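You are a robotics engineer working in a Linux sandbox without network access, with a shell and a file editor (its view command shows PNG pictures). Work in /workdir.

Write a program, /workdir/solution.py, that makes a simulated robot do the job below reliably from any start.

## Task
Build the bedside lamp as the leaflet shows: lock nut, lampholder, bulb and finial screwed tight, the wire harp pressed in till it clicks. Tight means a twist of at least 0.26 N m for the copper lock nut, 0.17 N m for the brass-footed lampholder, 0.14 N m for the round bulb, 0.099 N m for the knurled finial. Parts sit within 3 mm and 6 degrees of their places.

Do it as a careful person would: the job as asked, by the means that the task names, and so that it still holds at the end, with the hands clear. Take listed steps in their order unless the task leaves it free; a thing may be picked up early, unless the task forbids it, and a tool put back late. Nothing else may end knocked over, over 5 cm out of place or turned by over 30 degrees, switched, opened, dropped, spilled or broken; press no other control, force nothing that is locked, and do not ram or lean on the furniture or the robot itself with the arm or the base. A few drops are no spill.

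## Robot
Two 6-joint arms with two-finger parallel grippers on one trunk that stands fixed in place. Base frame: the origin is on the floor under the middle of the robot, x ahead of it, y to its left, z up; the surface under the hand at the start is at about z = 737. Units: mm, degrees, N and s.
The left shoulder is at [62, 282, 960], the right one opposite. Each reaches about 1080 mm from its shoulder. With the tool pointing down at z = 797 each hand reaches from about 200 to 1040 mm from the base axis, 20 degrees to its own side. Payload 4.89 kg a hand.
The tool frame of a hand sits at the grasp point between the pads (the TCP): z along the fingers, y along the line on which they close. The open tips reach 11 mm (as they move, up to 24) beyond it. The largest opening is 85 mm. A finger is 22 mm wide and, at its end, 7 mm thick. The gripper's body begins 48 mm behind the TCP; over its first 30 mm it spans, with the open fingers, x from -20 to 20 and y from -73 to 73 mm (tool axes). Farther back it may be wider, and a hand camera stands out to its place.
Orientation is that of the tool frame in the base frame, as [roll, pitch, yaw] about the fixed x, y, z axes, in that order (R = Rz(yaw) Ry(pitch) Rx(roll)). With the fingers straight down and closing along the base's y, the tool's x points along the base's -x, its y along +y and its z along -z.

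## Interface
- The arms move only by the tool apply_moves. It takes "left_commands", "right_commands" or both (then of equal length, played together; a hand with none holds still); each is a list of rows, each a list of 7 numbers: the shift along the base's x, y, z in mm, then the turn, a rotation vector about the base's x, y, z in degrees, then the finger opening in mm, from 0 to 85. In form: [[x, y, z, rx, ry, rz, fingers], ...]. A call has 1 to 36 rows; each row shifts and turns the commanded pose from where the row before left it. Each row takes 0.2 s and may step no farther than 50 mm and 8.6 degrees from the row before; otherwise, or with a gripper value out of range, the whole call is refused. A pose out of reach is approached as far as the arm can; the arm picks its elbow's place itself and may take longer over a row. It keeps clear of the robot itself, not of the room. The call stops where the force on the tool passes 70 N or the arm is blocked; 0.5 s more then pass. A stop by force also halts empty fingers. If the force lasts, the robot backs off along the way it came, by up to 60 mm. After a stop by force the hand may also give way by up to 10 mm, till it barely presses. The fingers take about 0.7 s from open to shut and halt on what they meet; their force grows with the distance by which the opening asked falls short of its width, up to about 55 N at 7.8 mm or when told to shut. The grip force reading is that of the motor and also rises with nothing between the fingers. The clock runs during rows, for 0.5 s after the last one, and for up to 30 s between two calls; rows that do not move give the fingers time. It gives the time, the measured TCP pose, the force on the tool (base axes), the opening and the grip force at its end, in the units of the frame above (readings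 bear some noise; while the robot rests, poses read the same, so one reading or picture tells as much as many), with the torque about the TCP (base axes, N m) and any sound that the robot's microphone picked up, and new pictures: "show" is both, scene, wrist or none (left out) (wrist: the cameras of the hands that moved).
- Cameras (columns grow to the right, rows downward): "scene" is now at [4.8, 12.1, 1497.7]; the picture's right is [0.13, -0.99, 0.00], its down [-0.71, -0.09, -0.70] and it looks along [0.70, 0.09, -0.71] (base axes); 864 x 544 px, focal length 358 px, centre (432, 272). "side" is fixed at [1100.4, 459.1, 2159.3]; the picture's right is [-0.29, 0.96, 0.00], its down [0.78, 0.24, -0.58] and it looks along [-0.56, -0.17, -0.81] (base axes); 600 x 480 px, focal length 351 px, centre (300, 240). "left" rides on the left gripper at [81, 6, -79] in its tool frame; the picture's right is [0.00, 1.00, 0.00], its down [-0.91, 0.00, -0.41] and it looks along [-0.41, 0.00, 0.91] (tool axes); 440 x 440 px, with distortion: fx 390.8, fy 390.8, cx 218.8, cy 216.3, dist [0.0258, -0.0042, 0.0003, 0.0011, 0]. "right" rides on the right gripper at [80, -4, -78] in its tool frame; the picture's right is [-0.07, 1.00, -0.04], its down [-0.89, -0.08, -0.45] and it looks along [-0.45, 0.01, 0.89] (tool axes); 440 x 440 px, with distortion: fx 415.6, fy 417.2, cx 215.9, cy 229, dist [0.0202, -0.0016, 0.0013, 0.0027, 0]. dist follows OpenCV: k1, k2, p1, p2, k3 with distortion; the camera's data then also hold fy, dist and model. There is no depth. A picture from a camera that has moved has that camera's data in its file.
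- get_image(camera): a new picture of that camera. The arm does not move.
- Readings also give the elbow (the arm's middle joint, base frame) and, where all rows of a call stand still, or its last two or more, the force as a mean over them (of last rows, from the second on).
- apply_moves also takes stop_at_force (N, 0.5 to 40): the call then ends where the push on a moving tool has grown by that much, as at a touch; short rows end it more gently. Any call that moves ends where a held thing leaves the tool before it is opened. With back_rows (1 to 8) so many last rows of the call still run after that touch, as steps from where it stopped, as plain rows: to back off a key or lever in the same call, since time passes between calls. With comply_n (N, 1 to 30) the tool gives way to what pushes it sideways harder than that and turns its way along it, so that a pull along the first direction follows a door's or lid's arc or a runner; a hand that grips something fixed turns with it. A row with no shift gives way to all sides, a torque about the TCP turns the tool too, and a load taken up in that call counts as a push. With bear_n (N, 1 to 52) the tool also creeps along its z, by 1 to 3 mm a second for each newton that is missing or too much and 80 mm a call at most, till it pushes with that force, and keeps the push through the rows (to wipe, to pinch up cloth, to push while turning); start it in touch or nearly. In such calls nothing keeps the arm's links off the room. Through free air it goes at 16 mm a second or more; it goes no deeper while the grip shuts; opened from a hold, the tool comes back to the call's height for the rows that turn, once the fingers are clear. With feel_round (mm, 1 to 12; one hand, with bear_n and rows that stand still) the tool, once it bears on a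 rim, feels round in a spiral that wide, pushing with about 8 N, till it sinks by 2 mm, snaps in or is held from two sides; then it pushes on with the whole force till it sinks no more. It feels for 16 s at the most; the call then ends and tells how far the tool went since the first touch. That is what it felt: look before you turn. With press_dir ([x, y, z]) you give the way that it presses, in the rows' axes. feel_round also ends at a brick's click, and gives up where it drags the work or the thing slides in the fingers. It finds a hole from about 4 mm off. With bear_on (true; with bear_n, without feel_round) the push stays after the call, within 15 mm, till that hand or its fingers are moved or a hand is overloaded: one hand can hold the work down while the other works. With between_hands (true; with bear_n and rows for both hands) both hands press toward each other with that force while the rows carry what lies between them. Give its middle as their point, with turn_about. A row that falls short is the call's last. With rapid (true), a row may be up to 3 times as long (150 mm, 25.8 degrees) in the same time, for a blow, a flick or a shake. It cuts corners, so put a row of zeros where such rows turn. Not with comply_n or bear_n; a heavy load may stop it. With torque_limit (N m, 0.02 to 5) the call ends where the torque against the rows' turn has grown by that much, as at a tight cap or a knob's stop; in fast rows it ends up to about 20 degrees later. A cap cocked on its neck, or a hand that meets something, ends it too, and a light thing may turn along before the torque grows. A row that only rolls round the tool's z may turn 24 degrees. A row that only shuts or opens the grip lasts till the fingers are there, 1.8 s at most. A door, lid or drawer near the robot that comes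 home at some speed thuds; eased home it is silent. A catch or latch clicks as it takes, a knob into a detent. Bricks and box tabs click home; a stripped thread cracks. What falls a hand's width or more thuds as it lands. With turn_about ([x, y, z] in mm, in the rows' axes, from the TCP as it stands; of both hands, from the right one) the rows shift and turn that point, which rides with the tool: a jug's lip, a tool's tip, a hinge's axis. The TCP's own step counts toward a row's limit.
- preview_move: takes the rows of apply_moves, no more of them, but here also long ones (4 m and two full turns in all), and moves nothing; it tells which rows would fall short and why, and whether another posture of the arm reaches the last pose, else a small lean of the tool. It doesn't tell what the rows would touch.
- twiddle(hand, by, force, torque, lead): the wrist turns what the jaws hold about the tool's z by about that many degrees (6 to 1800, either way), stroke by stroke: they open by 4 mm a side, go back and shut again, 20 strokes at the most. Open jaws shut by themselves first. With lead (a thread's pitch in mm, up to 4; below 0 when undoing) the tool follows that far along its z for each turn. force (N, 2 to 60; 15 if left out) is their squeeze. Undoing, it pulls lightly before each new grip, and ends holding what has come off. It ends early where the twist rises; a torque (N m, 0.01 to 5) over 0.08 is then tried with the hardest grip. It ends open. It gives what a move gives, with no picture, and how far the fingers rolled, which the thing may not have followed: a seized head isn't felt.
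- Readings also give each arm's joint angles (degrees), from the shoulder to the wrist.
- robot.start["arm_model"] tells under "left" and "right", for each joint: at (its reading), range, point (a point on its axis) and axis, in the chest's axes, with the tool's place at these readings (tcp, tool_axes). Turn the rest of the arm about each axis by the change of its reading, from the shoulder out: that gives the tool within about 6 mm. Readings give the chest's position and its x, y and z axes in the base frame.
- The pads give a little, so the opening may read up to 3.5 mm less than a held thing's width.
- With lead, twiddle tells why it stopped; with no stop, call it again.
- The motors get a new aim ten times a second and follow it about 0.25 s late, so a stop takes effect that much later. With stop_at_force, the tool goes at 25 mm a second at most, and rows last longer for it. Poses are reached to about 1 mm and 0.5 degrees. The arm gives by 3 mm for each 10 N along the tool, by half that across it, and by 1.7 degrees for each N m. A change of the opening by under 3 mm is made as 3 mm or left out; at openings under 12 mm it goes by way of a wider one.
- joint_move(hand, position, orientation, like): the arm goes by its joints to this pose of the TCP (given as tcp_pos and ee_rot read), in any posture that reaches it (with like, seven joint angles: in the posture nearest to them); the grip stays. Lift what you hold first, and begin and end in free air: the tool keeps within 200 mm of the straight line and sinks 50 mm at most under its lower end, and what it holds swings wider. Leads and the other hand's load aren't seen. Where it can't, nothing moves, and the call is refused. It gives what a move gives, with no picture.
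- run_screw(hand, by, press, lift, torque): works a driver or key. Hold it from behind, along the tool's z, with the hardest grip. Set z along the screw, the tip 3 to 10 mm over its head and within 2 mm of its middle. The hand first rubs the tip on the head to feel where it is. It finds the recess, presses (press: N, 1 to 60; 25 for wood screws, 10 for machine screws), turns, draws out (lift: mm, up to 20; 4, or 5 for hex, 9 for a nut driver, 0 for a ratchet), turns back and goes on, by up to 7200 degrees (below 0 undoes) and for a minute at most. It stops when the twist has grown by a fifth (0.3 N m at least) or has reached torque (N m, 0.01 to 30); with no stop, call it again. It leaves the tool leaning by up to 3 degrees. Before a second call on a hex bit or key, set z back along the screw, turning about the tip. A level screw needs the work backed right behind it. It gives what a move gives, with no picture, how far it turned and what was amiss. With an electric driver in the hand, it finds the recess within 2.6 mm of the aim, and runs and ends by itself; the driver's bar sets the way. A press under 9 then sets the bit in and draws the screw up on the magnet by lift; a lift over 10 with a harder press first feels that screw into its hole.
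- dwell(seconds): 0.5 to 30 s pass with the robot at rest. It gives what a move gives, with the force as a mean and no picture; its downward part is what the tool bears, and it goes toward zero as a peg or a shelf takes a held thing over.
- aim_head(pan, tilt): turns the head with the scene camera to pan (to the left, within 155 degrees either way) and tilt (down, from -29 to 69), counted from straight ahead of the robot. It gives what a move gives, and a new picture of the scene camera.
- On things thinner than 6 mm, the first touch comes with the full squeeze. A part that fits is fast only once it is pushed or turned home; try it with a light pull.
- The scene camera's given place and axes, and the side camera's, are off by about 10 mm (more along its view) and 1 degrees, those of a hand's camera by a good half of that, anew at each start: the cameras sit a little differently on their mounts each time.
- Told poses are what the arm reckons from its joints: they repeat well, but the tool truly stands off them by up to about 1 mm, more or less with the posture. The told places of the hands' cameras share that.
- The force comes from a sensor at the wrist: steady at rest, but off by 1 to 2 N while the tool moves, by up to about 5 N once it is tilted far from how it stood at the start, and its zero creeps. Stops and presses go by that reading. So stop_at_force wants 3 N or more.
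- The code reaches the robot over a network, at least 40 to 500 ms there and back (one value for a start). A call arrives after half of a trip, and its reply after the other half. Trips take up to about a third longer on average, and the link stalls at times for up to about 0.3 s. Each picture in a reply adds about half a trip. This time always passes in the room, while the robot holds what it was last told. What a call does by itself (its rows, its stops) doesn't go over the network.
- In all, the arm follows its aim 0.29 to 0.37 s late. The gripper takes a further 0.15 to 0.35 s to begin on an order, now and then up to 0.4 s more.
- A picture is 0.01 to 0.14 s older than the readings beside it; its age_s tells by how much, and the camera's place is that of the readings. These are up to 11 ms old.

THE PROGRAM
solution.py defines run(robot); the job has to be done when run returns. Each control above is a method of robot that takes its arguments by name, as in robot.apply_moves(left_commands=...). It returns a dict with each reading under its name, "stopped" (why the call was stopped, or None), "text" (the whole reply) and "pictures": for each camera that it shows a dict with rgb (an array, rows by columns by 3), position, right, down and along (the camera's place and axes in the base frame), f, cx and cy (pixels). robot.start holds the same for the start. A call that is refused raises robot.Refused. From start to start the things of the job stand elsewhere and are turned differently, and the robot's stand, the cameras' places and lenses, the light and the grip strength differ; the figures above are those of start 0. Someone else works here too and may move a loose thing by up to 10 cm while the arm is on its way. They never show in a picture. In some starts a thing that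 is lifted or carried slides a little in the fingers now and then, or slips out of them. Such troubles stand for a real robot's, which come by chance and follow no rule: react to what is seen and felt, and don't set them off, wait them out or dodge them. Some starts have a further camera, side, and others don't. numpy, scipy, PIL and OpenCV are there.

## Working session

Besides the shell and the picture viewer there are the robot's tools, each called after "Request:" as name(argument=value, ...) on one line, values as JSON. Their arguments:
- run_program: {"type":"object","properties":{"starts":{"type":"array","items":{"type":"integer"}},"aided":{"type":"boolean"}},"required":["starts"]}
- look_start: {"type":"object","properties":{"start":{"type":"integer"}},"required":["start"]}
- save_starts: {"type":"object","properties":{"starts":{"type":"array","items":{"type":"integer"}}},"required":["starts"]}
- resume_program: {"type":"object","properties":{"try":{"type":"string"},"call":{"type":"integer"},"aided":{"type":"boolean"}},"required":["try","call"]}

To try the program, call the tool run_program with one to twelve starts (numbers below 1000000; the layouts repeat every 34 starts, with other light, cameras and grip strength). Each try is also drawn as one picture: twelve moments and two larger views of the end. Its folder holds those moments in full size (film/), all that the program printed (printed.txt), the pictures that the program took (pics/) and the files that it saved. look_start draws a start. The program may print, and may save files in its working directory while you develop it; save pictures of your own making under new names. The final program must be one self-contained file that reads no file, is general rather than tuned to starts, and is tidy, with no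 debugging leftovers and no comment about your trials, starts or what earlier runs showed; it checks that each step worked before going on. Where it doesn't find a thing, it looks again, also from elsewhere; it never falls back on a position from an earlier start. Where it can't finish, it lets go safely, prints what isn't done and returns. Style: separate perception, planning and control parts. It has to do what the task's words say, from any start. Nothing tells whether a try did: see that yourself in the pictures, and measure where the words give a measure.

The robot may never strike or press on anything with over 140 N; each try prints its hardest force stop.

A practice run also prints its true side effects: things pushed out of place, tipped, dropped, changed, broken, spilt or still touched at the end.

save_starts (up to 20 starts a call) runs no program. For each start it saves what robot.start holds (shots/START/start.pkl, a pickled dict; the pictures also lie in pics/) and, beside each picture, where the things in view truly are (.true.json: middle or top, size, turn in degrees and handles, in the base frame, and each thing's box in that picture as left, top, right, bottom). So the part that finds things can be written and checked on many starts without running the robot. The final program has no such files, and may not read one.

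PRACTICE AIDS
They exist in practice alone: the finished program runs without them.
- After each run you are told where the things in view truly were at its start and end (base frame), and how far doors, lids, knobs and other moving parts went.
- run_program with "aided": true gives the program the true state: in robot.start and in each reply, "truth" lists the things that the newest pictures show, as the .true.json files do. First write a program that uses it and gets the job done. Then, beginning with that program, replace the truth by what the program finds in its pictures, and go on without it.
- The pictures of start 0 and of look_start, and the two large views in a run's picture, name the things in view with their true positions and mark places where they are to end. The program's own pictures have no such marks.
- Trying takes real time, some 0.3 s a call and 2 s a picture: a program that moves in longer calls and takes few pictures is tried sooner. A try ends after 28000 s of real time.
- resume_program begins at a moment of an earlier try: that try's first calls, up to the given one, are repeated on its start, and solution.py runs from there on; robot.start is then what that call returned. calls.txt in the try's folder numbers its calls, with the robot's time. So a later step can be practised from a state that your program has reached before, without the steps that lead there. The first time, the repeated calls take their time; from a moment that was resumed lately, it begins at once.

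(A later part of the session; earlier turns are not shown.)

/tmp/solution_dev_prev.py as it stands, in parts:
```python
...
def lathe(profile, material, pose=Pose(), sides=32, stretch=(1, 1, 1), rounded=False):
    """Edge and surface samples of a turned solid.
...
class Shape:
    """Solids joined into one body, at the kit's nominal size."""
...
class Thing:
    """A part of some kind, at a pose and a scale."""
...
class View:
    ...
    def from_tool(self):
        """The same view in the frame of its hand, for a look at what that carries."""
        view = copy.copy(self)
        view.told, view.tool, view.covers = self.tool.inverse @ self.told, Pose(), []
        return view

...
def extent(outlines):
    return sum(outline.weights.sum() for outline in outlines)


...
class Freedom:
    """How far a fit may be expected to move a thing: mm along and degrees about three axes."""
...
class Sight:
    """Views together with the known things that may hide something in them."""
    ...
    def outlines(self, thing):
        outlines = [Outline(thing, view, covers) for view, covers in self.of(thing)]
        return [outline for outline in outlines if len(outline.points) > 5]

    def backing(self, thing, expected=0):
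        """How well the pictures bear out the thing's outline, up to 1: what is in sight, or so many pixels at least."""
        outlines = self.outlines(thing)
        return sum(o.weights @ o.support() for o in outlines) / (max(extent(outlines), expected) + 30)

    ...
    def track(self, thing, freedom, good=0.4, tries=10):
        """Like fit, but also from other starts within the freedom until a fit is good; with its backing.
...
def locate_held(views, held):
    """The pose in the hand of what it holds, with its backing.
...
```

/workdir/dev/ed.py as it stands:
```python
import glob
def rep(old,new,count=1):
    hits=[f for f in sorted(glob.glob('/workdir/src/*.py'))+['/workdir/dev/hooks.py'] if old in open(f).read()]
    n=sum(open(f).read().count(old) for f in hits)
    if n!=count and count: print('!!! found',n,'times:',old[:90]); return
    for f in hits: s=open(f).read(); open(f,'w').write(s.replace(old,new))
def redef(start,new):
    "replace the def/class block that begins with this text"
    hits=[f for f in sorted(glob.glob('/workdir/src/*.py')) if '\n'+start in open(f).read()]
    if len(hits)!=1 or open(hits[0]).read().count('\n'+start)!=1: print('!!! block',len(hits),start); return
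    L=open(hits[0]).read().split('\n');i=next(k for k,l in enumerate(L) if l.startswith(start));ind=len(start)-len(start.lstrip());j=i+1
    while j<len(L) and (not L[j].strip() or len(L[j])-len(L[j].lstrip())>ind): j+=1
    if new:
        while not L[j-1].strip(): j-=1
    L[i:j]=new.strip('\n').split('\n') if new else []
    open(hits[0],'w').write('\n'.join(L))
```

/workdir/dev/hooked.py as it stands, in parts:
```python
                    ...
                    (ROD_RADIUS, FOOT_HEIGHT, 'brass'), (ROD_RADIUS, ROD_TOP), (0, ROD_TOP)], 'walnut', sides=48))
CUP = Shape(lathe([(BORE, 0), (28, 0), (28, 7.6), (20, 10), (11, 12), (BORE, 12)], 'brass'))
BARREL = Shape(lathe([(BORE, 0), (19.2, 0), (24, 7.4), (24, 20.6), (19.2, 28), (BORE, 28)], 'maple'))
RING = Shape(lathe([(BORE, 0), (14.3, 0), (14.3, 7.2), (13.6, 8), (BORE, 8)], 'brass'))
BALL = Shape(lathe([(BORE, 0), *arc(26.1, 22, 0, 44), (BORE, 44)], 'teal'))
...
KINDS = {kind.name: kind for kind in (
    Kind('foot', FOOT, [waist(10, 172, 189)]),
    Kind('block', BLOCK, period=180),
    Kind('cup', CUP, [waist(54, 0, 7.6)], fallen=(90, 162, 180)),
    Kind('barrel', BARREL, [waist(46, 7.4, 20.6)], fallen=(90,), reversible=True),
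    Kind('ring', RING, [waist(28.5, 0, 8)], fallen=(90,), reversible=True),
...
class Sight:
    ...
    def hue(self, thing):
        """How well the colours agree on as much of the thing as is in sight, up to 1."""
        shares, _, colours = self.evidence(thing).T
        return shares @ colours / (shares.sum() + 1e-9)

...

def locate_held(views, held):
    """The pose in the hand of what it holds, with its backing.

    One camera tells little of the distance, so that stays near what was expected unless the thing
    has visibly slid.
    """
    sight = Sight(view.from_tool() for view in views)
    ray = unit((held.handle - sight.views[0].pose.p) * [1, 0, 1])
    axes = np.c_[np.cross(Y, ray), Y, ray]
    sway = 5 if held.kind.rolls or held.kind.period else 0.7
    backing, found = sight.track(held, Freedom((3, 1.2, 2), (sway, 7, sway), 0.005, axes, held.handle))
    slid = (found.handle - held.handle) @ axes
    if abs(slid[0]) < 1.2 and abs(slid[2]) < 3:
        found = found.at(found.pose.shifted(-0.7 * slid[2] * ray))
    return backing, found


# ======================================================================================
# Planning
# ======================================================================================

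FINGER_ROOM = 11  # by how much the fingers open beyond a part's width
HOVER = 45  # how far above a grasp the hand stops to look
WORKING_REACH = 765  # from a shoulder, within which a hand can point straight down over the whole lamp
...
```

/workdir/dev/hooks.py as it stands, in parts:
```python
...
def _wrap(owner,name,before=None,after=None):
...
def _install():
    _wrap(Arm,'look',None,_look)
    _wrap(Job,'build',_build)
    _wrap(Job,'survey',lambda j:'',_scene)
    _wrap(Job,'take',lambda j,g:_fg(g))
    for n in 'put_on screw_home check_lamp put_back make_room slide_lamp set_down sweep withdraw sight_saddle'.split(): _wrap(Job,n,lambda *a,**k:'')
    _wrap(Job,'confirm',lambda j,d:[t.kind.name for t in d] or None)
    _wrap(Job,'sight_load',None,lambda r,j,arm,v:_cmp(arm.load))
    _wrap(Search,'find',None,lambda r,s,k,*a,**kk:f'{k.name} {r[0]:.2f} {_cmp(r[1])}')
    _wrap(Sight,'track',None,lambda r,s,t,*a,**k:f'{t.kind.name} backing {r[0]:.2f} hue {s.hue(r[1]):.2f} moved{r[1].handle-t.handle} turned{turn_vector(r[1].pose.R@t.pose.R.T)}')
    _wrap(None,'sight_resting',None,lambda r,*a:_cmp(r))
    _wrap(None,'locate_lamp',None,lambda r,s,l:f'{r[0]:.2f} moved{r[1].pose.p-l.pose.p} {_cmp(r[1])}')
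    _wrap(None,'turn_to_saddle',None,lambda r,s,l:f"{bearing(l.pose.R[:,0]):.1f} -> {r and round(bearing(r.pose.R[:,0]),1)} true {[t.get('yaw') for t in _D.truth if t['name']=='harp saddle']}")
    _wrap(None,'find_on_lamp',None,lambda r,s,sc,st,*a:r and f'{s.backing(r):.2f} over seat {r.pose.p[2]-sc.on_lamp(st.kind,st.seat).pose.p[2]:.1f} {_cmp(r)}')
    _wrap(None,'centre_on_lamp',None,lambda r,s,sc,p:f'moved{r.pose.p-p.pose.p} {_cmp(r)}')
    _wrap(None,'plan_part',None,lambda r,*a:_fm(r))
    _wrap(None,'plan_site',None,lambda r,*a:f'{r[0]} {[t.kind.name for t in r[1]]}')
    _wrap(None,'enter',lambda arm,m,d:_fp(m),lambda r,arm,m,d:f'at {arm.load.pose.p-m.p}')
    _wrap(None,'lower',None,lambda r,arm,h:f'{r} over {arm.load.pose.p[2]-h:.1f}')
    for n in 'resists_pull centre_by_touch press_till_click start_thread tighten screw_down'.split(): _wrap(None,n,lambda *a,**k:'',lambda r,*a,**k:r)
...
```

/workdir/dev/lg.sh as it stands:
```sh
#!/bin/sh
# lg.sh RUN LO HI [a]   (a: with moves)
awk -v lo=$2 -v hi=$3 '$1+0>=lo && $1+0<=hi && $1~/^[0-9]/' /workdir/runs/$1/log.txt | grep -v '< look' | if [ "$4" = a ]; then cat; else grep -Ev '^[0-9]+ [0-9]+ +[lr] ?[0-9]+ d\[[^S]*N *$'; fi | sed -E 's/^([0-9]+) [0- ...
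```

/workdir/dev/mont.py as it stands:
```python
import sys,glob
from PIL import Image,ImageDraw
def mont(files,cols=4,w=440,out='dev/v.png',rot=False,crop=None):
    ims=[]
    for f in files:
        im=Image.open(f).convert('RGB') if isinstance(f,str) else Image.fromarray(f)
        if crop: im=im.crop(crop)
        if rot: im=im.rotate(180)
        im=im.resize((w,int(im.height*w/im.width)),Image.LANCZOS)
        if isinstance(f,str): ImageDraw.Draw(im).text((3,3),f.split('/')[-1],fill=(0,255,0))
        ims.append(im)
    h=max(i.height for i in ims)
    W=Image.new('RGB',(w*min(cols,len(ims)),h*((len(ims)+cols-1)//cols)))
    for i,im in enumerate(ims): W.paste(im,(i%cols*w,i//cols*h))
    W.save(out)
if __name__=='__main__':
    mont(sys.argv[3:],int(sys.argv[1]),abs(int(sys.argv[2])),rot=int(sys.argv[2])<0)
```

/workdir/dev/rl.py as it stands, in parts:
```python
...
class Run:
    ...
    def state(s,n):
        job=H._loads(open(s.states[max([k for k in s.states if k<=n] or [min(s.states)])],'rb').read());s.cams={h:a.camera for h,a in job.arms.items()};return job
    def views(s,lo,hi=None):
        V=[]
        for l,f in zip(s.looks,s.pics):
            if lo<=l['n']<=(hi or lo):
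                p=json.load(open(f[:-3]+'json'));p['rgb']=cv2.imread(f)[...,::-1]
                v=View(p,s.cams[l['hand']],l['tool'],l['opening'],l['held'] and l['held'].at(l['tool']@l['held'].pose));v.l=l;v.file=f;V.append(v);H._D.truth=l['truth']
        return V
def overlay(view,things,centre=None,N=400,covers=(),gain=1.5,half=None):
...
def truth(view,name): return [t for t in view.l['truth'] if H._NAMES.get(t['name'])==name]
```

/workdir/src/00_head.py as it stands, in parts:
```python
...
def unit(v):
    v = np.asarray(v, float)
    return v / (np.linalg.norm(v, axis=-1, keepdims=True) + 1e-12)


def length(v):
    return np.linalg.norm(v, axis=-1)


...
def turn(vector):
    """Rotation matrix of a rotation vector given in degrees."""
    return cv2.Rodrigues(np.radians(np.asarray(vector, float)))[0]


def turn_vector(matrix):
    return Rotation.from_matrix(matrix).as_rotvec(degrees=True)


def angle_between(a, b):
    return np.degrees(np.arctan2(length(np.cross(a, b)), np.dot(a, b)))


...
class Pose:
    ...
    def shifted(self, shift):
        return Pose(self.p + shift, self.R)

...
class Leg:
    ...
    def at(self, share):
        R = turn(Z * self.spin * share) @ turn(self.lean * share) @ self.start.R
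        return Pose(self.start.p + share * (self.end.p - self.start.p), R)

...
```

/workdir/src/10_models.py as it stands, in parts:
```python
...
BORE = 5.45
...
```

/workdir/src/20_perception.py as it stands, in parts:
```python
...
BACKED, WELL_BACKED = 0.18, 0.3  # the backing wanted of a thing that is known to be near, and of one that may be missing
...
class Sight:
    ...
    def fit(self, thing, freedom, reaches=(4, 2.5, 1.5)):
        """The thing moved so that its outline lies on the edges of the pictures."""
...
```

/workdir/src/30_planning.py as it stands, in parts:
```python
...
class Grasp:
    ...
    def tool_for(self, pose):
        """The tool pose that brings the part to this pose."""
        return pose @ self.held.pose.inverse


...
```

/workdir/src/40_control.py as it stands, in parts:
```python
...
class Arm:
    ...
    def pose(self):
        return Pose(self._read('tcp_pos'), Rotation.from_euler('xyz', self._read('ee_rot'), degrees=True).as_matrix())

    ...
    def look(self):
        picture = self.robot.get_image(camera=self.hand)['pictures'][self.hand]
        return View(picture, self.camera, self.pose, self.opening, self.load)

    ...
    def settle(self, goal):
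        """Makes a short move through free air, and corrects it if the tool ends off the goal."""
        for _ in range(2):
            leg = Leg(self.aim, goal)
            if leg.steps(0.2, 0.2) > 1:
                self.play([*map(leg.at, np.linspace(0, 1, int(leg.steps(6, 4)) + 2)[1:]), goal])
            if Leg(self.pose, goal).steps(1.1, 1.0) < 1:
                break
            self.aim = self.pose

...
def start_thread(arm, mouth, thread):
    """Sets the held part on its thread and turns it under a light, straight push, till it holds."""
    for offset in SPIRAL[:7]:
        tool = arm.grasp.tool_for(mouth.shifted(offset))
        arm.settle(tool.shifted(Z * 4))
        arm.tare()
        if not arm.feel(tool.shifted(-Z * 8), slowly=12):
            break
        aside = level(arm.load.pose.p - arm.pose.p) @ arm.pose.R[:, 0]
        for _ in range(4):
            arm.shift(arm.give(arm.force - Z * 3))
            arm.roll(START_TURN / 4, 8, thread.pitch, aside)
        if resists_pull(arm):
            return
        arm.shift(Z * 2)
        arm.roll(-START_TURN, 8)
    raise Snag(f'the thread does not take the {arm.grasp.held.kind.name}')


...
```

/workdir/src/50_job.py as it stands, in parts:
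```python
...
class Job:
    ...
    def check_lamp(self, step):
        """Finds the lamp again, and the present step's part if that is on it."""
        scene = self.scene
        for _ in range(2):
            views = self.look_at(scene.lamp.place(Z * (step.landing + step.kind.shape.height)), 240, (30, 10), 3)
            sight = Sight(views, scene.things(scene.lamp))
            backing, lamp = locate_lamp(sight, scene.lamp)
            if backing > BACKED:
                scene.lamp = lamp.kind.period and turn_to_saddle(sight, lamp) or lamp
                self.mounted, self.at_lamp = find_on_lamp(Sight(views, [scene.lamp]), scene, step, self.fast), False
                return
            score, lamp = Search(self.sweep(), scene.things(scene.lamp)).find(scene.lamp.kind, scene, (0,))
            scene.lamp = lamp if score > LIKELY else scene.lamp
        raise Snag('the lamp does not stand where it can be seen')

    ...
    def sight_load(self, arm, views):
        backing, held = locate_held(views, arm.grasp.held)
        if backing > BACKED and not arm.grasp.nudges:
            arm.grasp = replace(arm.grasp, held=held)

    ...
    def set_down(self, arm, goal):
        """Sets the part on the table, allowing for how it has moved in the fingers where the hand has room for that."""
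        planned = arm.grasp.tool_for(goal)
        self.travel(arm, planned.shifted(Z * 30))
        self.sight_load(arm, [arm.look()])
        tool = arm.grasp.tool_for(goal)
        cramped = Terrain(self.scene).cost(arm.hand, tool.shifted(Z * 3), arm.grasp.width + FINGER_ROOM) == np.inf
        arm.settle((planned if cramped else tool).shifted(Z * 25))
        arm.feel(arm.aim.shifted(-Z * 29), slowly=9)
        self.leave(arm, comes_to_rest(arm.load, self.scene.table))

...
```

```bash
cd /workdir; cat > dev/e1.py <<'E'
from ed import *
rep("if backing > BACKED and not arm.grasp.nudges:","if backing > BACKED:")
rep('''        self.sight_load(arm, [arm.look()])
        tool = arm.grasp.tool_for(goal)
''','''        if not arm.grasp.nudges:
            self.sight_load(arm, [arm.look()])
        tool = arm.grasp.tool_for(goal)
''')
E
dev/py dev/e1.py; W=200 dev/lg.sh 026_start59 684 706 | cut -c1-200; echo; W=200 dev/lg.sh 026_start59 50 75 | grep -v "^ *[0-9]* *[a-z]* mid" | cut -c1-200 | tail -12; echo;  W=200 dev/lg.sh 026_start58 776 790 | cut -c1-200
```

```text
684 < track foot backing 0.48 hue 0.71 moved[0.3 0.3 0.4] turned[0 0 0]
684 < locate_lamp 0.48 moved[0.3 0.3 0.4] foot mid[737.3 119 867.5] tilt0.0 dir30 ERR[-0.7 -1 40.5] Ttilt0 Tyaw107.0
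684 < turn_to_saddle 30.2 -> 22.9 true [-157.0]
684 < plan_part right harp tool [882.3 -78.8 872.8] ax[26 26.1 -43.9] yaw-134.8 lean41 cost5 held[77.9 0 102.1] goal None
684 > take right harp tool [882.3 -78.8 872.8] ax[26 26.1 -43.9] yaw-134.8 lean41 cost5 held[77.9 0 102.1]
688 < track harp backing 0.71 hue 0.87 moved[0.4 0.3 -0.1] turned[0 -0 -0.6]
688 < sight_resting harp mid[887.2 -72.8 808.1] tilt1.4 dir-90 ERR[0.2 0.2 2.1] Ttilt1 Tyaw-90.0
692 > put_on 
696 < track harp backing 0.53 hue 0.77 moved[3.1 0.5 1.7] turned[1.8 2 2.3]
696 < sight_load harp mid[727.2 168.4 1082.4] tilt2.2 dir-160 ERR[-2.8 1.4 7.4] Ttilt1 Tyaw-157.0
696 < track foot backing 0.61 hue 0.89 moved[1.6 -0.1 0.3] turned[0 0 0]
696 < locate_lamp 0.61 moved[1.6 -0.1 0.3] foot mid[738.9 118.9 867.8] tilt0.0 dir23 ERR[0.9 -1.1 40.8] Ttilt0 Tyaw107.0
702 < track harp backing 0.74 hue 0.80 moved[2.1 -0.6 4.6] turned[-1.9 -2.4 -2.4]
702 < sight_load harp mid[732.2 165.4 1081.1] tilt2.3 dir-154 ERR[0.2 -0.6 3.1] Ttilt2 Tyaw-155.0
702 < track foot backing 0.61 hue 0.89 moved[0.1 -0.1 0.2] turned[0 0 0]
702 < locate_lamp 0.61 moved[0.1 -0.1 0.2] foot mid[738.9 118.8 868] tilt0.0 dir23 ERR[0.9 -1.2 41] Ttilt0 Tyaw107.0
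702 !!SNAG in put_on the harp lies badly in the hand
702 > put_back 
704 r28 d[161.4 -247.4 -236 0.2 3.5 63.6] g0.0 -> [839.4 -10.8 1127.7] F[0.8 -0.1 -1.3] Tz0.07 w0.0 55.3N STOP:row 10 (right held thing left the tool; the c heard: thud, thud
704 !!SNAG in put_back stopped in row 10 (right hand): the held thing left the tool; the commanded pose is now the measured one
704 > put_back 
706 > sweep 

55 < survey table 739.3 scale 0.937
55 > build =========== cup
55 < plan_site [736.7 119.2 740] []
55 > slide_lamp 
55 > take left foot tool [789.9 99.3 919] ax[0 0 -57.3] yaw165.0 lean0 cost0 held[0 0 179.2]
59 < track foot backing 0.73 hue 0.85 moved[-0.4 -0.4 -0.3] turned[0 0 0]
59 < sight_resting foot mid[789.5 98.9 828.3] tilt0.0 dir0 ERR[-0.5 -1.1 1.3] Ttilt0 Tyaw113.0
67 < plan_part right cup tool [806.5 -15 763.6] ax[18.4 31.9 -43.9] yaw-120.0 lean40 cost41 held[11.3 0 22.4] goal None
67 > take right cup tool [806.5 -15 763.6] ax[18.4 31.9 -43.9] yaw-120.0 lean40 cost41 held[11.3 0 22.4]
71 < track cup backing 0.80 hue 0.89 moved[-0.1 0.4 0.6] turned[0 0 0]
71 < sight_resting cup mid[809.3 -9.6 745.4] tilt0.0 dir0 ERR[0.3 0.4 1.4] Ttilt0 Tyaw-178.0
75 > put_on 

776 < track finial backing 0.43 hue 0.82 moved[-1.4 -0.8 -0] turned[0 0 0]
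776 < sight_resting finial mid[660.3 -140.8 747.9] tilt0.0 dir-110 ERR[-0.7 1.2 0.9] Ttilt0 Tyaw-110.0
780 > put_on 
784 < track finial backing 0.31 hue 0.24 moved[-4 0.5 -0.4] turned[0.2 -17.9 1.4]
784 < sight_load finial mid[781.1 195.8 1059.1] tilt18.0 dir-94 ERR[0.1 -0.2 1.1] Ttilt0 Tyaw-91.0
784 < track foot backing 0.57 hue 0.73 moved[-0.5 0.1 0.3] turned[0 0 0]
784 < locate_lamp 0.57 moved[-0.5 0.1 0.3] foot mid[767.6 155.6 878.9] tilt0.0 dir13 ERR[-2.4 0.6 53.9] Ttilt0 Tyaw-91.0
788 < track finial backing 0.42 hue 0.59 moved[3.2 0.1 1.4] turned[-0.9 16.9 1]
788 < sight_load finial mid[720.6 168.6 1058.8] tilt16.7 dir26 ERR[-1.4 -0.4 -0.2] Ttilt18 Tyaw29.0
788 < track foot backing 0.62 hue 0.68 moved[0.3 -1.5 -1.2] turned[0 0 0]
788 < locate_lamp 0.62 moved[0.3 -1.5 -1.2] foot mid[767.9 154.2 877.6] tilt0.0 dir13 ERR[-2.1 -0.8 52.6] Ttilt0 Tyaw-91.0
788 !!SNAG in put_on the finial lies badly in the hand
788 > put_back 
789 > set_down 
```

```bash
cd /workdir; cat > dev/hb.py <<'E'
"benchmark of locate_held on the pairs of views over the lamp"
from rl import *
from multiprocessing import Pool
import pickle
def one(name):
    out=[]
    try: R=Run(name)
    except Exception as e: return out
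    L=R.looks
    if not any(l['truth'] for l in L): return out
    try: R.state(10**5)
    except Exception as e: return out
    for a,b in zip(L,L[1:]):
        if a['held'] and b['held'] and b['n']-a['n']<=4 and np.allclose(a['held'].pose.p,b['held'].pose.p):
            if ONLY and b['held'].kind.name not in ONLY: continue
            V=R.views(a['n'],b['n']);t0=time.process_time();bk,f=locate_held(V,b['held']);dt=time.process_time()-t0
            E=[];P=[]
            for v in V:
                w=f.at(v.l['tool']@f.pose);T=truth(v,f.kind.name)
                if T:
                    t=min(T,key=lambda t:length(np.array(t['centre'])-w.middle));E.append(np.r_[w.middle-t['centre'],w.tilt,t.get('tilt') or 0]);P.append((v.l['tool']@b['held'].pose)(f.shape.middle*f.scale)-t['centre'])
            if E: out.append(dict(run=name,n=b['n'],kind=f.kind.name,bk=bk,err=np.mean(E,0),prior=np.mean(P,0),dt=dt,hue=Sight(v.from_tool() for v in V).hue(f)))
    return out
ONLY=sys.argv[2:]
if __name__=='__main__':
    names=[d.split('/')[-1] for d in sorted(glob.glob('/workdir/runs/0[2-9]*')) if os.path.exists(d+'/looks.pk') and d.split('/')[-1]>='023']
    with Pool(2) as p: res=sum(p.map(one,names,1),[])
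    pickle.dump(res,open(f'/tmp/hb_{sys.argv[1]}.pk','wb'))
    for k in KINDS:
        r=[x for x in res if x['kind']==k]
        if r:
            e=np.array([length(x['err'][:2]) for x in r]);b=np.array([x['bk'] for x in r])
            print(f"{k:11s} n{len(r)} xy med {np.median(e):.1f} p90 {np.percentile(e,90):.1f} max {e.max():.1f} | backing min {b.min():.2f} p10 {np.percentile(b,10):.2f} med {np.median(b):.2f} hue min {min(x['hue'] for x in r):.2f} dt {np.mean([x['dt'] for x in r]):.1f}")
    for x in res:
        e=x['err'];tt=min(e[4],180-e[4])
        if length(e[:2])>2.6 or abs(e[2])>3.5 or abs(e[3]-tt)>2.5: print(x['run'],x['n'],x['kind'],f"{x['bk']:.2f} hue {x['hue']:.2f}",np.round(e,1),'prior',np.round(x['prior'],1))
E
time dev/py dev/hb.py a
```

```text
cup         n23 xy med 1.5 p90 3.8 max 4.1 | backing min 0.59 p10 0.60 med 0.69 hue min 0.34 dt 0.0
barrel      n22 xy med 0.7 p90 1.3 max 1.7 | backing min 0.57 p10 0.69 med 0.76 hue min 0.43 dt 0.0
ring        n44 xy med 0.9 p90 1.6 max 3.1 | backing min 0.54 p10 0.62 med 0.72 hue min 0.35 dt 0.0
ball        n22 xy med 0.8 p90 1.4 max 1.6 | backing min 0.63 p10 0.67 med 0.73 hue min 0.49 dt 0.0
cone        n21 xy med 1.0 p90 1.8 max 2.7 | backing min 0.56 p10 0.65 med 0.78 hue min 0.44 dt 0.0
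sleeve      n21 xy med 0.7 p90 1.1 max 1.3 | backing min 0.15 p10 0.38 med 0.44 hue min 0.25 dt 0.1
saddle      n21 xy med 0.7 p90 1.3 max 1.8 | backing min 0.39 p10 0.42 med 0.51 hue min 0.41 dt 0.1
nut         n21 xy med 0.7 p90 1.4 max 1.5 | backing min 0.42 p10 0.50 med 0.55 hue min 0.17 dt 0.0
lampholder  n21 xy med 0.8 p90 1.1 max 1.1 | backing min 0.41 p10 0.47 med 0.57 hue min 0.14 dt 0.0
bulb        n24 xy med 0.6 p90 8.2 max 12.2 | backing min 0.32 p10 0.40 med 0.53 hue min 0.07 dt 0.1
harp        n26 xy med 0.7 p90 2.4 max 3.3 | backing min 0.48 p10 0.59 med 0.74 hue min 0.57 dt 0.1
shade       n16 xy med 1.2 p90 1.8 max 2.2 | backing min 0.52 p10 0.54 med 0.64 hue min 0.51 dt 0.1
finial      n17 xy med 0.7 p90 1.1 max 1.4 | backing min 0.31 p10 0.34 med 0.39 hue min 0.23 dt 0.1
023_start55 864 bulb 0.79 hue 0.93 [1.  1.2 0.1 0.2 5. ] prior [1.  0.5 0.5]
025_start45 77 cup 0.73 hue 0.55 [-3.5  1.7  2.3  1.5  0. ] prior [0.1 0.1 0.9]
025_start47 521 harp 0.48 hue 0.59 [-1.4  2.2  3.1  2.3  1. ] prior [-0.1 -0.2  9.2]
025_start49 506 bulb 0.47 hue 0.72 [  8.2   9.  -17.    2.1 110. ] prior [  7.8   8.9 -16.8]
025_start49 706 shade 0.59 hue 0.67 [ 0.9  1.2 -3.5  1.6  3. ] prior [ 1.  -0.6 -3.7]
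025_start50 460 bulb 0.55 hue 0.81 [-0.2  1.4 -1.3  0.1  5. ] prior [-0.1  1.4 -1.4]
025_start51 56 cup 0.60 hue 0.81 [-4.  -0.8  1.2  1.4  0. ] prior [-0.6 -0.8 -0. ]
025_start54 292 nut 0.42 hue 0.70 [0.7 1.2 0.2 4.8 1. ] prior [0.3 0.6 0.3]
025_start54 555 bulb 0.32 hue 0.27 [ 5.5 -9.6 -7.7  9.3 73. ] prior [  4.1 -10.9  -6.8]
025_start54 559 bulb 0.38 hue 0.77 [ -5.  -10.3  -8.1   8.5  71. ] prior [ -3.3 -10.6  -8.4]
026_start53 84 cup 0.69 hue 0.83 [-3.4 -1.7  1.3  1.1  1. ] prior [-4.4 -0.9  1.2]
026_start53 168 ring 0.73 hue 0.76 [-2.6  0.2  0.7  0.4  0. ] prior [-3.2  0.2  1.8]
026_start53 656 finial 0.37 hue 0.39 [-0.7  0.1  0.9  2.8  0. ] prior [-1.   0.5  0.2]
026_start56 670 finial 0.40 hue 0.31 [-0.3  0.6  0.9  2.6  0. ] prior [0.  0.3 1. ]
026_start58 115 ring 0.64 hue 0.68 [-3.   0.8 -0.1  1.5  1. ] prior [-3.   0.4  0.6]
026_start58 160 ball 0.76 hue 0.68 [ 1.  -0.7 -0.7  3.7  0. ] prior [ 1.1 -1.  -0.5]
026_start58 230 cone 0.76 hue 0.69 [-0.6  2.6  0.4  0.3  0. ] prior [0.3 2.2 1.3]
026_start58 289 nut 0.60 hue 0.55 [-1.1 -0.2 -0.2  3.   0. ] prior [-1.  -0.4  0.3]
026_start58 784 finial 0.31 hue 0.24 [ 0.5 -0.4  0.9 18.   0. ] prior [-0.9 -0.6  0.9]
026_start58 816 finial 0.36 hue 0.28 [-0.8  0.3  0.9  3.   0. ] prior [-0.9 -0.1  1.1]
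026_start59 79 cup 0.63 hue 0.81 [-3.7 -0.6  2.9  1.8  3. ] prior [-2.4 -1.9  3.6]
026_start59 310 cone 0.56 hue 0.44 [-1.5 -0.8  0.7  3.1  0. ] prior [-1.1 -0.7  0.8]
026_start59 367 nut 0.64 hue 0.60 [-1.3 -0.8  0.5  2.8  0. ] prior [-1.  -0.3  1.3]
026_start59 696 harp 0.53 hue 0.77 [-2.6  1.9  7.6  2.2  1. ] prior [-0.1  0.2 10.9]
026_start59 1288 harp 0.55 hue 0.78 [-0.4  3.2  2.3  1.4  0. ] prior [ 0.1 -0.6  3. ]
real	0m26.821s
user	0m41.347s
sys	0m1.133s
```

```bash
cd /workdir; cat > dev/hb2.py <<'E'
from rl import *
from multiprocessing import Pool
def one(name):
    out=[]
    try: R=Run(name);R.state(10**5)
    except Exception as e: return out
    L=R.looks
    for a,b in zip(L,L[1:]):
        if a['held'] and b['held'] and b['n']-a['n']<=4 and np.allclose(a['held'].pose.p,b['held'].pose.p):
            held=b['held'];V=R.views(a['n'],b['n']);sight=Sight(v.from_tool() for v in V)
            ray=unit((held.handle-sight.views[0].pose.p)*[1,0,1]);axes=np.c_[np.cross(Y,ray),Y,ray];sway=5 if held.kind.rolls or held.kind.period else 0.7
            bk,f=sight.track(held,Freedom((3,1.2,2),(sway,7,sway),0.005,axes,held.handle))
            P=[]
            for v in V:
                T=truth(v,f.kind.name);w=held.at(v.l['tool']@held.pose)
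                if T: t=min(T,key=lambda t:length(np.array(t['centre'])-w.middle));P.append(((t['centre']-w.middle)@v.l['tool'].R)@axes)
            if P: out.append((f.kind.name,name,b['n'],b['hand'][0],round(angle_between(held.pose.axis,-Z)),bk,(f.middle-held.middle)@axes,np.mean(P,0),turn_vector(f.pose.R@held.pose.R.T)@axes,f.scale/held.scale,b['opening']/held.scale))
    return out
if __name__=='__main__':
    names=[d.split('/')[-1] for d in sorted(glob.glob('/workdir/runs/0[2-9]*')) if os.path.exists(d+'/looks.pk') and d.split('/')[-1]>='023']
    with Pool(2) as p: res=sum(p.map(one,names,1),[])
    np.set_printoptions(precision=1)
    for k in KINDS:
        r=[x for x in res if x[0]==k and length(x[7])<7]
        if r: print(f'{k:11s} fit',np.median([x[6] for x in r],0),np.std([x[6] for x in r],0),'true',np.median([x[7] for x in r],0),np.std([x[7] for x in r],0),'diff sd',np.std([x[6]-x[7] for x in r],0),'turn',np.median([x[8] for x in r],0)[1:2],np.std([x[8] for x in r],0)[1:2])
    for x in res:
        if x[0]=='cup': print(*x[1:5],f'{x[5]:.2f}',x[6],'true',x[7],'turn',x[8][1:2],f'{x[9]:.3f} {x[10]:.1f}')
E
time dev/py dev/hb2.py
```

```text
cup         fit [-0.2 -0.1 -1.4] [0.5 0.7 1.3] true [ 0.7 -0.3  0.7] [0.8 0.6 1.1] diff sd [0.7 0.9 1.1] turn [-0.5] [0.9]
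barrel      fit [0.1 0.2 0.4] [0.4 0.3 0.5] true [ 0.1 -0.3  0.1] [0.7 0.4 0.6] diff sd [0.5 0.5 0.4] turn [0.2] [0.9]
ring        fit [0.4 0.  1.1] [0.4 0.2 1.2] true [ 0.7 -0.2  0.7] [0.6 0.6 1. ] diff sd [0.6 0.6 1.3] turn [-0.6] [0.9]
ball        fit [-0.   0.1  0.7] [0.5 0.3 0.5] true [-0.2 -0.2 -0. ] [0.6 0.5 0.6] diff sd [0.4 0.6 0.4] turn [-0.] [0.5]
cone        fit [0.3 0.3 0.1] [0.4 0.3 0.5] true [ 0.4 -0.2  0.2] [0.7 0.6 0.8] diff sd [0.5 0.8 0.6] turn [-0.3] [0.7]
sleeve      fit [ 0.2 -0.   0.7] [0.4 0.4 0.5] true [ 0.4 -0.1  0.2] [0.6 0.5 0.7] diff sd [0.5 0.6 0.5] turn [-0.2] [0.6]
saddle      fit [-0.1 -0.  -0.5] [0.4 0.4 0.6] true [-0.2  0.1  0.7] [0.6 0.6 0.8] diff sd [0.5 0.7 0.6] turn [0.1] [0.4]
nut         fit [0.3 0.  0.3] [0.3 0.4 0.6] true [0.3 0.1 0.1] [0.6 0.4 0.6] diff sd [0.6 0.6 0.5] turn [0.7] [1.6]
lampholder  fit [0.4 0.  1.6] [0.6 0.3 0.9] true [0.2 0.1 0.7] [0.8 0.5 0.8] diff sd [0.6 0.5 0.8] turn [0.8] [0.6]
bulb        fit [ 0.4 -0.   0.8] [0.4 0.4 0.7] true [ 0.3 -0.1  0.5] [0.6 0.5 0.9] diff sd [0.6 0.6 0.9] turn [0.] [1.2]
harp        fit [1.2 0.4 0. ] [0.6 0.5 1.1] true [ 2.4  0.2 -0.2] [0.6 0.8 0.7] diff sd [0.5 0.6 0.9] turn [0.1] [0.6]
shade       fit [0.7 0.2 0.2] [0.8 0.3 0.4] true [-0.3  0.2  0.4] [0.8 0.4 1.1] diff sd [0.5 0.6 0.8] turn [0.9] [0.8]
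finial      fit [-0.   0.1  0. ] [0.5 0.3 0.7] true [ 0.1 -0.2  0.2] [0.5 0.6 0.5] diff sd [0.4 0.6 0.7] turn [-0.5] [6.1]
023_start44 62 r 40 0.73 [-0.2  0.9 -2.6] true [ 0.2 -0.2  0.4] turn [-0.4] 1.002 53.9
023_start46 62 r 45 0.64 [-0.3 -0.5 -1.5] true [ 0.7 -0.4  1.6] turn [-0.7] 1.001 54.2
023_start49 262 r 40 0.70 [-0.4 -0.7 -1.3] true [0.1 0.2 0.5] turn [-1.7] 1.001 55.8
023_start53 70 r 40 0.69 [-0.1 -0.5  0.2] true [0.2 0.4 1. ] turn [0.7] 1.000 56.1
023_start55 111 l 45 0.71 [ 0.2 -0.5 -2.6] true [ 0.5 -0.7  0.7] turn [-0.5] 1.002 54.7
025_start45 77 l 40 0.73 [-0.4 -0.4 -4.1] true [ 0.9 -0.1  0.2] turn [-1.5] 1.003 56.0
025_start47 63 l 40 0.66 [-0.  -0.6 -1.4] true [ 1.4  1.2 -0.2] turn [0.5] 1.001 55.9
025_start48 77 l 45 0.70 [ 0.5 -0.5 -1.7] true [ 1.9 -0.7  0.8] turn [0.1] 1.001 53.4
025_start49 70 r 40 0.71 [-0.3  0.3 -2.1] true [0.5 0.1 0.8] turn [-1.3] 1.001 55.8
025_start50 80 l 40 0.65 [-0.2  0.3 -2.7] true [ 1.  -0.7  0.3] turn [-1.1] 1.002 54.7
025_start51 56 r 40 0.60 [-0.5  1.7 -3.2] true [-0.3  0.4  0.9] turn [-1.3] 1.003 53.0
025_start52 73 r 40 0.59 [ 0.6  0.3 -0.6] true [0.6 0.4 0.5] turn [0.4] 1.000 56.0
025_start54 56 r 45 0.72 [ 1.3 -0.6 -1.1] true [ 1.4 -1.3  1.2] turn [0.6] 1.001 53.3
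026_start47 67 l 40 0.61 [-0.2 -0.2 -0.7] true [0.8 0.7 0.7] turn [0.1] 1.001 55.9
026_start48 98 l 45 0.72 [ 0.4 -0.2 -3. ] true [ 1.3 -0.3  0.8] turn [-1.4] 1.002 53.4
026_start51 60 r 40 0.64 [ 0.5  0.8 -1.1] true [-0.4 -0.3  0.5] turn [0.8] 1.001 53.0
026_start53 84 r 40 0.69 [-0.3 -1.   1.9] true [-0.  -0.3  4.6] turn [0.9] 0.999 54.0
026_start54 70 l 40 0.60 [-0.3  0.6 -1.3] true [ 1.  -0.5  0.8] turn [-2.] 1.001 53.6
026_start56 126 l 55 0.84 [-0.2  0.6 -0.3] true [-0.1  0.3  0.5] turn [0.4] 1.000 54.3
026_start57 70 l 45 0.72 [-0.6  0.1 -2.7] true [ 0.8 -0.4  0.5] turn [-1.2] 1.002 53.9
026_start58 72 r 45 0.61 [-0.2  0.1 -2.3] true [ 0.2 -1.6 -0.2] turn [-0.2] 1.002 55.9
026_start59 79 r 40 0.63 [ 0.8  1.8 -1.1] true [3.1 0.5 3.6] turn [-0.5] 1.001 54.2
026_start59 204 r 40 0.64 [-0.4 -0.1 -0.4] true [ 1.4 -0.7  0.8] turn [-1.] 1.000 54.2
real	0m15.138s
user	0m28.385s
sys	0m0.387s
```

```bash
cd /workdir; cat > dev/t1.py <<'E'
from rl import *
ims=[]
for name,lo,hi in(('026_start58',782,784),('026_start59',77,79),('026_start59',694,696)):
    R=Run(name);job=R.state(hi)
    V=R.views(lo,hi);held=V[0].l['held'];s=Sight(v.from_tool() for v in V)
    b,f=locate_held(V,held);print(name,b,s.backing(held),s.hue(held),s.hue(f))
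    for v in s.views: ims.append(overlay(v,[held,f],covers=v.covers,N=400))
mont(ims,3,400)
E
dev/py dev/t1.py
```

```text
026_start58 0.30927491750369407 0.11170539312542091 0.3092821879548984 0.2350517552442333
026_start59 0.6322852036880091 0.22479966748516556 0.812321847700495 0.8146307575143436
026_start59 0.5258162446148035 0.23606461668997997 0.7177446974459202 0.7680908876244913
```

View /workdir/dev/v.png

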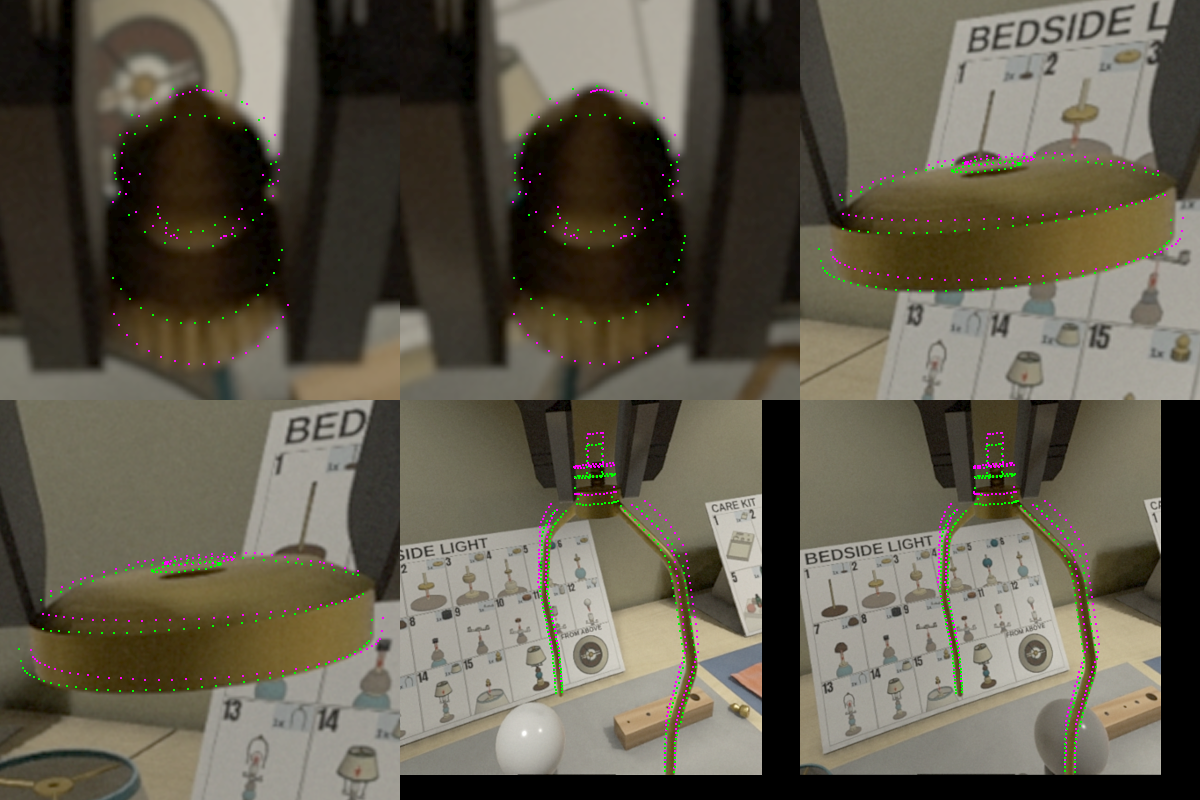

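```bash
cd /workdir; cat > dev/e1.py <<'E'
from ed import *
rep("CUP = Shape(lathe([(BORE, 0), (28, 0), (28, 7.6),","CUP = Shape(lathe([(BORE, 0), (28.4, 0), (28.4, 7.6),")
redef("def locate_held(", '''def locate_held(views, held):
    """The pose in the hand of what it holds, with its backing.

    It may have slid any way between the pads, but the less it has moved, the likelier a fit is.
    One camera tells little of the distance, so a small change of that is discounted.
    """
    def merit(fit):
        moved = length(fit.handle - held.handle) + length(turn_vector(fit.pose.R @ held.pose.R.T))
        return sight.backing(fit, expected) - 0.006 * moved

    sight = Sight(view.from_tool() for view in views)
    expected = extent(sight.outlines(held))
    ray = unit((held.handle - sight.views[0].pose.p) * [1, 0, 1])
    sway = 5 if held.kind.rolls or held.kind.period else 0.7
    freedom = Freedom((3, 1, 2), (sway, 7, sway), 0.005, np.c_[np.cross(Y, ray), Y, ray], held.handle)
    fits = [sight.track(held, freedom)[1]]
    for slide in [np.zeros(3)] + [turn(Y * angle) @ Z * way for way in (4, 8) for angle in range(0, 360, 45)]:
        fits.append(sight.fit(held.at(held.pose.shifted(slide)),
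                              replace(freedom, turn=(sway, 2, sway), pivot=held.handle + slide), (8, 4, 2.5, 1.5)))
    found = max(fits, key=merit)
    doubt = np.clip(0.7 * (found.handle - held.handle) @ ray, -1, 1)
    return sight.backing(found), found.at(found.pose.shifted(-doubt * ray))
''')
rep('''        for _ in range(2):
            before, views =''','''        for _ in range(4):
            before, views =''')
rep("    _wrap(Job,'sight_load',None","    _wrap(None,'locate_held',None,lambda r,v,t:f'backing {r[0]:.2f} moved{r[1].handle-t.handle} turned{turn_vector(r[1].pose.R@t.pose.R.T)}')\n    _wrap(Job,'sight_load',None")
E
dev/py dev/e1.py; time dev/py dev/hb.py b
```

```text
cup         n23 xy med 1.1 p90 2.5 max 4.1 | backing min 0.58 p10 0.60 med 0.66 hue min 0.36 dt 0.4
barrel      n22 xy med 0.7 p90 1.7 max 4.9 | backing min 0.62 p10 0.72 med 0.79 hue min 0.43 dt 0.4
ring        n44 xy med 0.9 p90 1.8 max 6.3 | backing min 0.56 p10 0.62 med 0.73 hue min 0.36 dt 0.4
ball        n22 xy med 0.9 p90 1.6 max 1.7 | backing min 0.65 p10 0.68 med 0.75 hue min 0.49 dt 0.4
cone        n21 xy med 1.0 p90 1.7 max 2.6 | backing min 0.58 p10 0.64 med 0.78 hue min 0.44 dt 0.4
sleeve      n21 xy med 0.9 p90 1.4 max 2.2 | backing min 0.16 p10 0.38 med 0.45 hue min 0.25 dt 0.3
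saddle      n21 xy med 0.9 p90 1.3 max 1.8 | backing min 0.41 p10 0.44 med 0.51 hue min 0.41 dt 0.6
nut         n21 xy med 0.7 p90 1.4 max 1.7 | backing min 0.41 p10 0.52 med 0.55 hue min 0.17 dt 0.3
lampholder  n21 xy med 0.7 p90 1.1 max 1.5 | backing min 0.45 p10 0.49 med 0.57 hue min 0.14 dt 0.4
bulb        n24 xy med 0.7 p90 8.2 max 11.7 | backing min 0.32 p10 0.42 med 0.54 hue min 0.07 dt 0.4
harp        n26 xy med 0.7 p90 1.2 max 2.3 | backing min 0.54 p10 0.68 med 0.74 hue min 0.57 dt 0.5
shade       n16 xy med 1.4 p90 2.1 max 2.4 | backing min 0.52 p10 0.55 med 0.64 hue min 0.48 dt 1.4
finial      n17 xy med 0.7 p90 1.3 max 1.5 | backing min 0.30 p10 0.36 med 0.39 hue min 0.22 dt 0.4
023_start53 190 barrel 0.83 hue 0.55 [-4.1 -1.9  2.   2.8  0. ] prior [0.1 0.1 0.2]
023_start55 864 bulb 0.79 hue 0.93 [1.  1.2 0.1 0.2 5. ] prior [1.  0.5 0.4]
025_start49 506 bulb 0.48 hue 0.71 [  8.5   8.  -16.8   2.7 110. ] prior [  7.8   8.9 -16.9]
025_start50 460 bulb 0.55 hue 0.81 [-0.3  1.4 -1.3  0.1  5. ] prior [-0.1  1.4 -1.4]
025_start52 853 finial 0.39 hue 0.38 [-0.2 -0.2  1.1  3.   0. ] prior [ 0.9 -0.6  1.1]
025_start54 172 ring 0.69 hue 0.81 [-6.  -1.8  1.4  6.6  4. ] prior [-1.9  0.6  2.2]
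025_start54 292 nut 0.41 hue 0.70 [0.7 1.2 0.2 4.8 1. ] prior [0.3 0.6 0.3]
025_start54 555 bulb 0.32 hue 0.27 [ 5.5 -9.6 -7.7  9.3 73. ] prior [  4.1 -10.9  -6.8]
025_start54 559 bulb 0.41 hue 0.75 [ -3.  -10.6  -8.5   0.4  71. ] prior [ -3.3 -10.6  -8.3]
026_start53 84 cup 0.66 hue 0.84 [-3.6 -1.9  2.5  1.3  1. ] prior [-4.4 -0.9  1.2]
026_start53 147 barrel 0.81 hue 0.53 [-4.5 -2.   2.7  2.7  0. ] prior [ 0.6 -0.   0.6]
026_start56 670 finial 0.40 hue 0.31 [-0.4  0.6  1.   2.7  0. ] prior [0.  0.3 1. ]
026_start58 230 cone 0.76 hue 0.69 [-0.5  2.6  0.4  0.3  0. ] prior [0.3 2.2 1.3]
026_start58 289 nut 0.60 hue 0.55 [-1.1 -0.2 -0.2  3.1  0. ] prior [-1.  -0.4  0.3]
026_start58 816 finial 0.36 hue 0.28 [-0.7  0.3  0.9  3.   0. ] prior [-0.9 -0.1  1.1]
026_start59 79 cup 0.64 hue 0.83 [-3.6 -0.5  2.9  1.8  3. ] prior [-2.4 -1.9  3.6]
real	1m22.492s
user	2m36.732s
sys	0m0.629s
```

```bash
cd /workdir; cat > dev/pf.py <<'E'
"profile search from in-hand views, with the distance fixed at the truth"
from rl import *
kind=sys.argv[1]
P={'cup':([28,7.6,20,10,11,12],lambda p:lathe([(BORE,0),(p[0],0),(p[0],p[1]),(p[2],p[3]),(p[4],p[5]),(BORE,p[5])],'brass')),
'barrel':([19.2,24,7.4,28],lambda p:lathe([(BORE,0),(p[0],0),(p[1],p[2]),(p[1],p[3]-p[2]),(p[0],p[3]),(BORE,p[3])],'maple')),
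'ring':([14.3,7.2,13.6,8],lambda p:lathe([(BORE,0),(p[0],0),(p[0],p[1]),(p[2],p[3]),(BORE,p[3])],'brass'))}[kind]
cases=[]
for d in sorted(glob.glob('/workdir/runs/02[356]*')):
    try: R=Run(d.split('/')[-1]);R.state(10**5)
    except Exception: continue
    L=R.looks
    for a,b in zip(L,L[1:]):
        if a['held'] and b['held'] and b['n']-a['n']<=4 and np.allclose(a['held'].pose.p,b['held'].pose.p) and b['held'].kind.name==kind:
            held=b['held'];V=R.views(a['n'],b['n']);sight=Sight(v.from_tool() for v in V)
            ray=unit((held.handle-sight.views[0].pose.p)*[1,0,1]);axes=np.c_[np.cross(Y,ray),Y,ray];Q=[]
            for v in V:
                T=truth(v,kind);w=held.at(v.l['tool']@held.pose)
                if T: t=min(T,key=lambda t:length(np.array(t['centre'])-w.middle));Q.append(((t['centre']-w.middle)@v.l['tool'].R))
            if Q: cases.append((sight,held.at(held.pose.shifted(np.mean(Q,0)*[1,0,1]-0.3*ray)),axes));break
def total(p,free=0.01):
    k=replace(KINDS[kind],shape=Shape(P[1](p)));B=[];D=[]
    for sight,h,axes in cases:
        f=sight.fit(Thing(k,h.pose,h.scale),Freedom((1,1,free),(0.7,3,0.7),0,axes,h.handle),(6,3,1.5));B.append(sight.backing(f));D.append((f.handle-h.handle)@axes[:,2])
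    return np.mean(B),np.median(D),np.std(D)
p=np.array(P[0],float);best=total(p)[0];print(kind,len(cases),p,best,total(p,2))
for step in (0.5,0.25,0.12):
    for _ in range(2):
        for i in range(len(p)):
            for s in(1,-1):
                while True:
                    q=p.copy();q[i]+=s*step*(3 if kind=='cup' and i in(2,4) else 1);t=total(q)[0]
                    if t>best+0.0005: best,p=t,q
                    else: break
    print(p,round(best,3),np.round(total(p,2),2),flush=True)
E
(dev/py dev/pf.py cup > /tmp/pf1 2>&1 &  dev/py dev/pf.py barrel > /tmp/pf2 2>&1; dev/py dev/pf.py ring >> /tmp/pf2 2>&1; wait); cat /tmp/pf1 /tmp/pf2
```

```text
cup 22 [28.   7.6 20.  10.  11.  12. ] 0.6471461259097976 (np.float64(0.6701790532996428), np.float64(-2.014894287627811), np.float64(1.2090798147987696))
[27.5  8.1 20.  12.  11.  12. ] 0.759 [ 0.76 -0.75  0.61]
[27.75  7.85 19.25 12.   11.   12.  ] 0.772 [ 0.77 -0.94  0.46]
[27.75  7.85 19.25 12.   11.   12.  ] 0.772 [ 0.77 -0.94  0.46]
barrel 22 [19.2 24.   7.4 28. ] 0.7029402881917783 (np.float64(0.7647166588364661), np.float64(0.5467419545365284), np.float64(0.44167812953586777))
[18.7 24.   7.4 28. ] 0.756 [ 0.77 -0.49  0.65]
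[18.7 24.   7.4 28. ] 0.756 [ 0.77 -0.49  0.65]
[18.7 24.   7.4 28. ] 0.756 [ 0.77 -0.49  0.65]
ring 22 [14.3  7.2 13.6  8. ] 0.7015919545583564 (np.float64(0.7157465295538215), np.float64(1.3296776463530162), np.float64(0.6700701353994167))
[14.8  7.7 14.1  8. ] 0.736 [0.74 0.29 0.54]
[14.55  7.45 14.1   7.5 ] 0.763 [ 0.74 -0.7   0.72]
[14.67  7.45 14.1   7.5 ] 0.769 [ 0.74 -0.44  0.8 ]
```

```bash
cd /workdir; cat > dev/e1.py <<'E'
from ed import *
rep("(28.4, 0), (28.4, 7.6), (20, 10), (11, 12), (BORE, 12)]","(27.9, 0), (27.9, 7.8), (19.3, 12), (BORE, 12)]")
rep("(19.2, 0), (24, 7.4), (24, 20.6), (19.2, 28)","(19, 0), (24, 7.4), (24, 20.6), (19, 28)")
rep("(14.3, 0), (14.3, 7.2), (13.6, 8), (BORE, 8)]","(14.5, 0), (14.5, 7.3), (14, 7.8), (BORE, 7.8)]")
E
dev/py dev/e1.py; time dev/py dev/hb.py b cup barrel ring
```

```text
cup         n23 xy med 0.9 p90 2.0 max 2.5 | backing min 0.68 p10 0.71 med 0.77 hue min 0.36 dt 0.4
barrel      n22 xy med 0.7 p90 1.7 max 5.4 | backing min 0.62 p10 0.73 med 0.81 hue min 0.42 dt 0.3
ring        n44 xy med 1.1 p90 2.2 max 3.2 | backing min 0.47 p10 0.52 med 0.70 hue min 0.33 dt 0.3
023_start53 190 barrel 0.83 hue 0.50 [-4.1 -1.8  1.9  2.8  0. ] prior [0.1 0.1 0.2]
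026_start53 147 barrel 0.81 hue 0.51 [-5.  -2.1  2.8  2.8  0. ] prior [ 0.6 -0.   0.6]
026_start53 168 ring 0.73 hue 0.79 [-2.8  0.2  0.8  0.2  0. ] prior [-3.2  0.2  1.7]
026_start56 225 ring 0.64 hue 0.33 [ 3.2  0.  -1.3  1.5  0. ] prior [-0.2  0.4  1.2]
026_start58 198 ring 0.86 hue 0.80 [-1.2  0.   3.6  0.7  0. ] prior [-0.7 -0.6  1. ]
real	0m19.995s
user	0m37.961s
sys	0m0.331s
```

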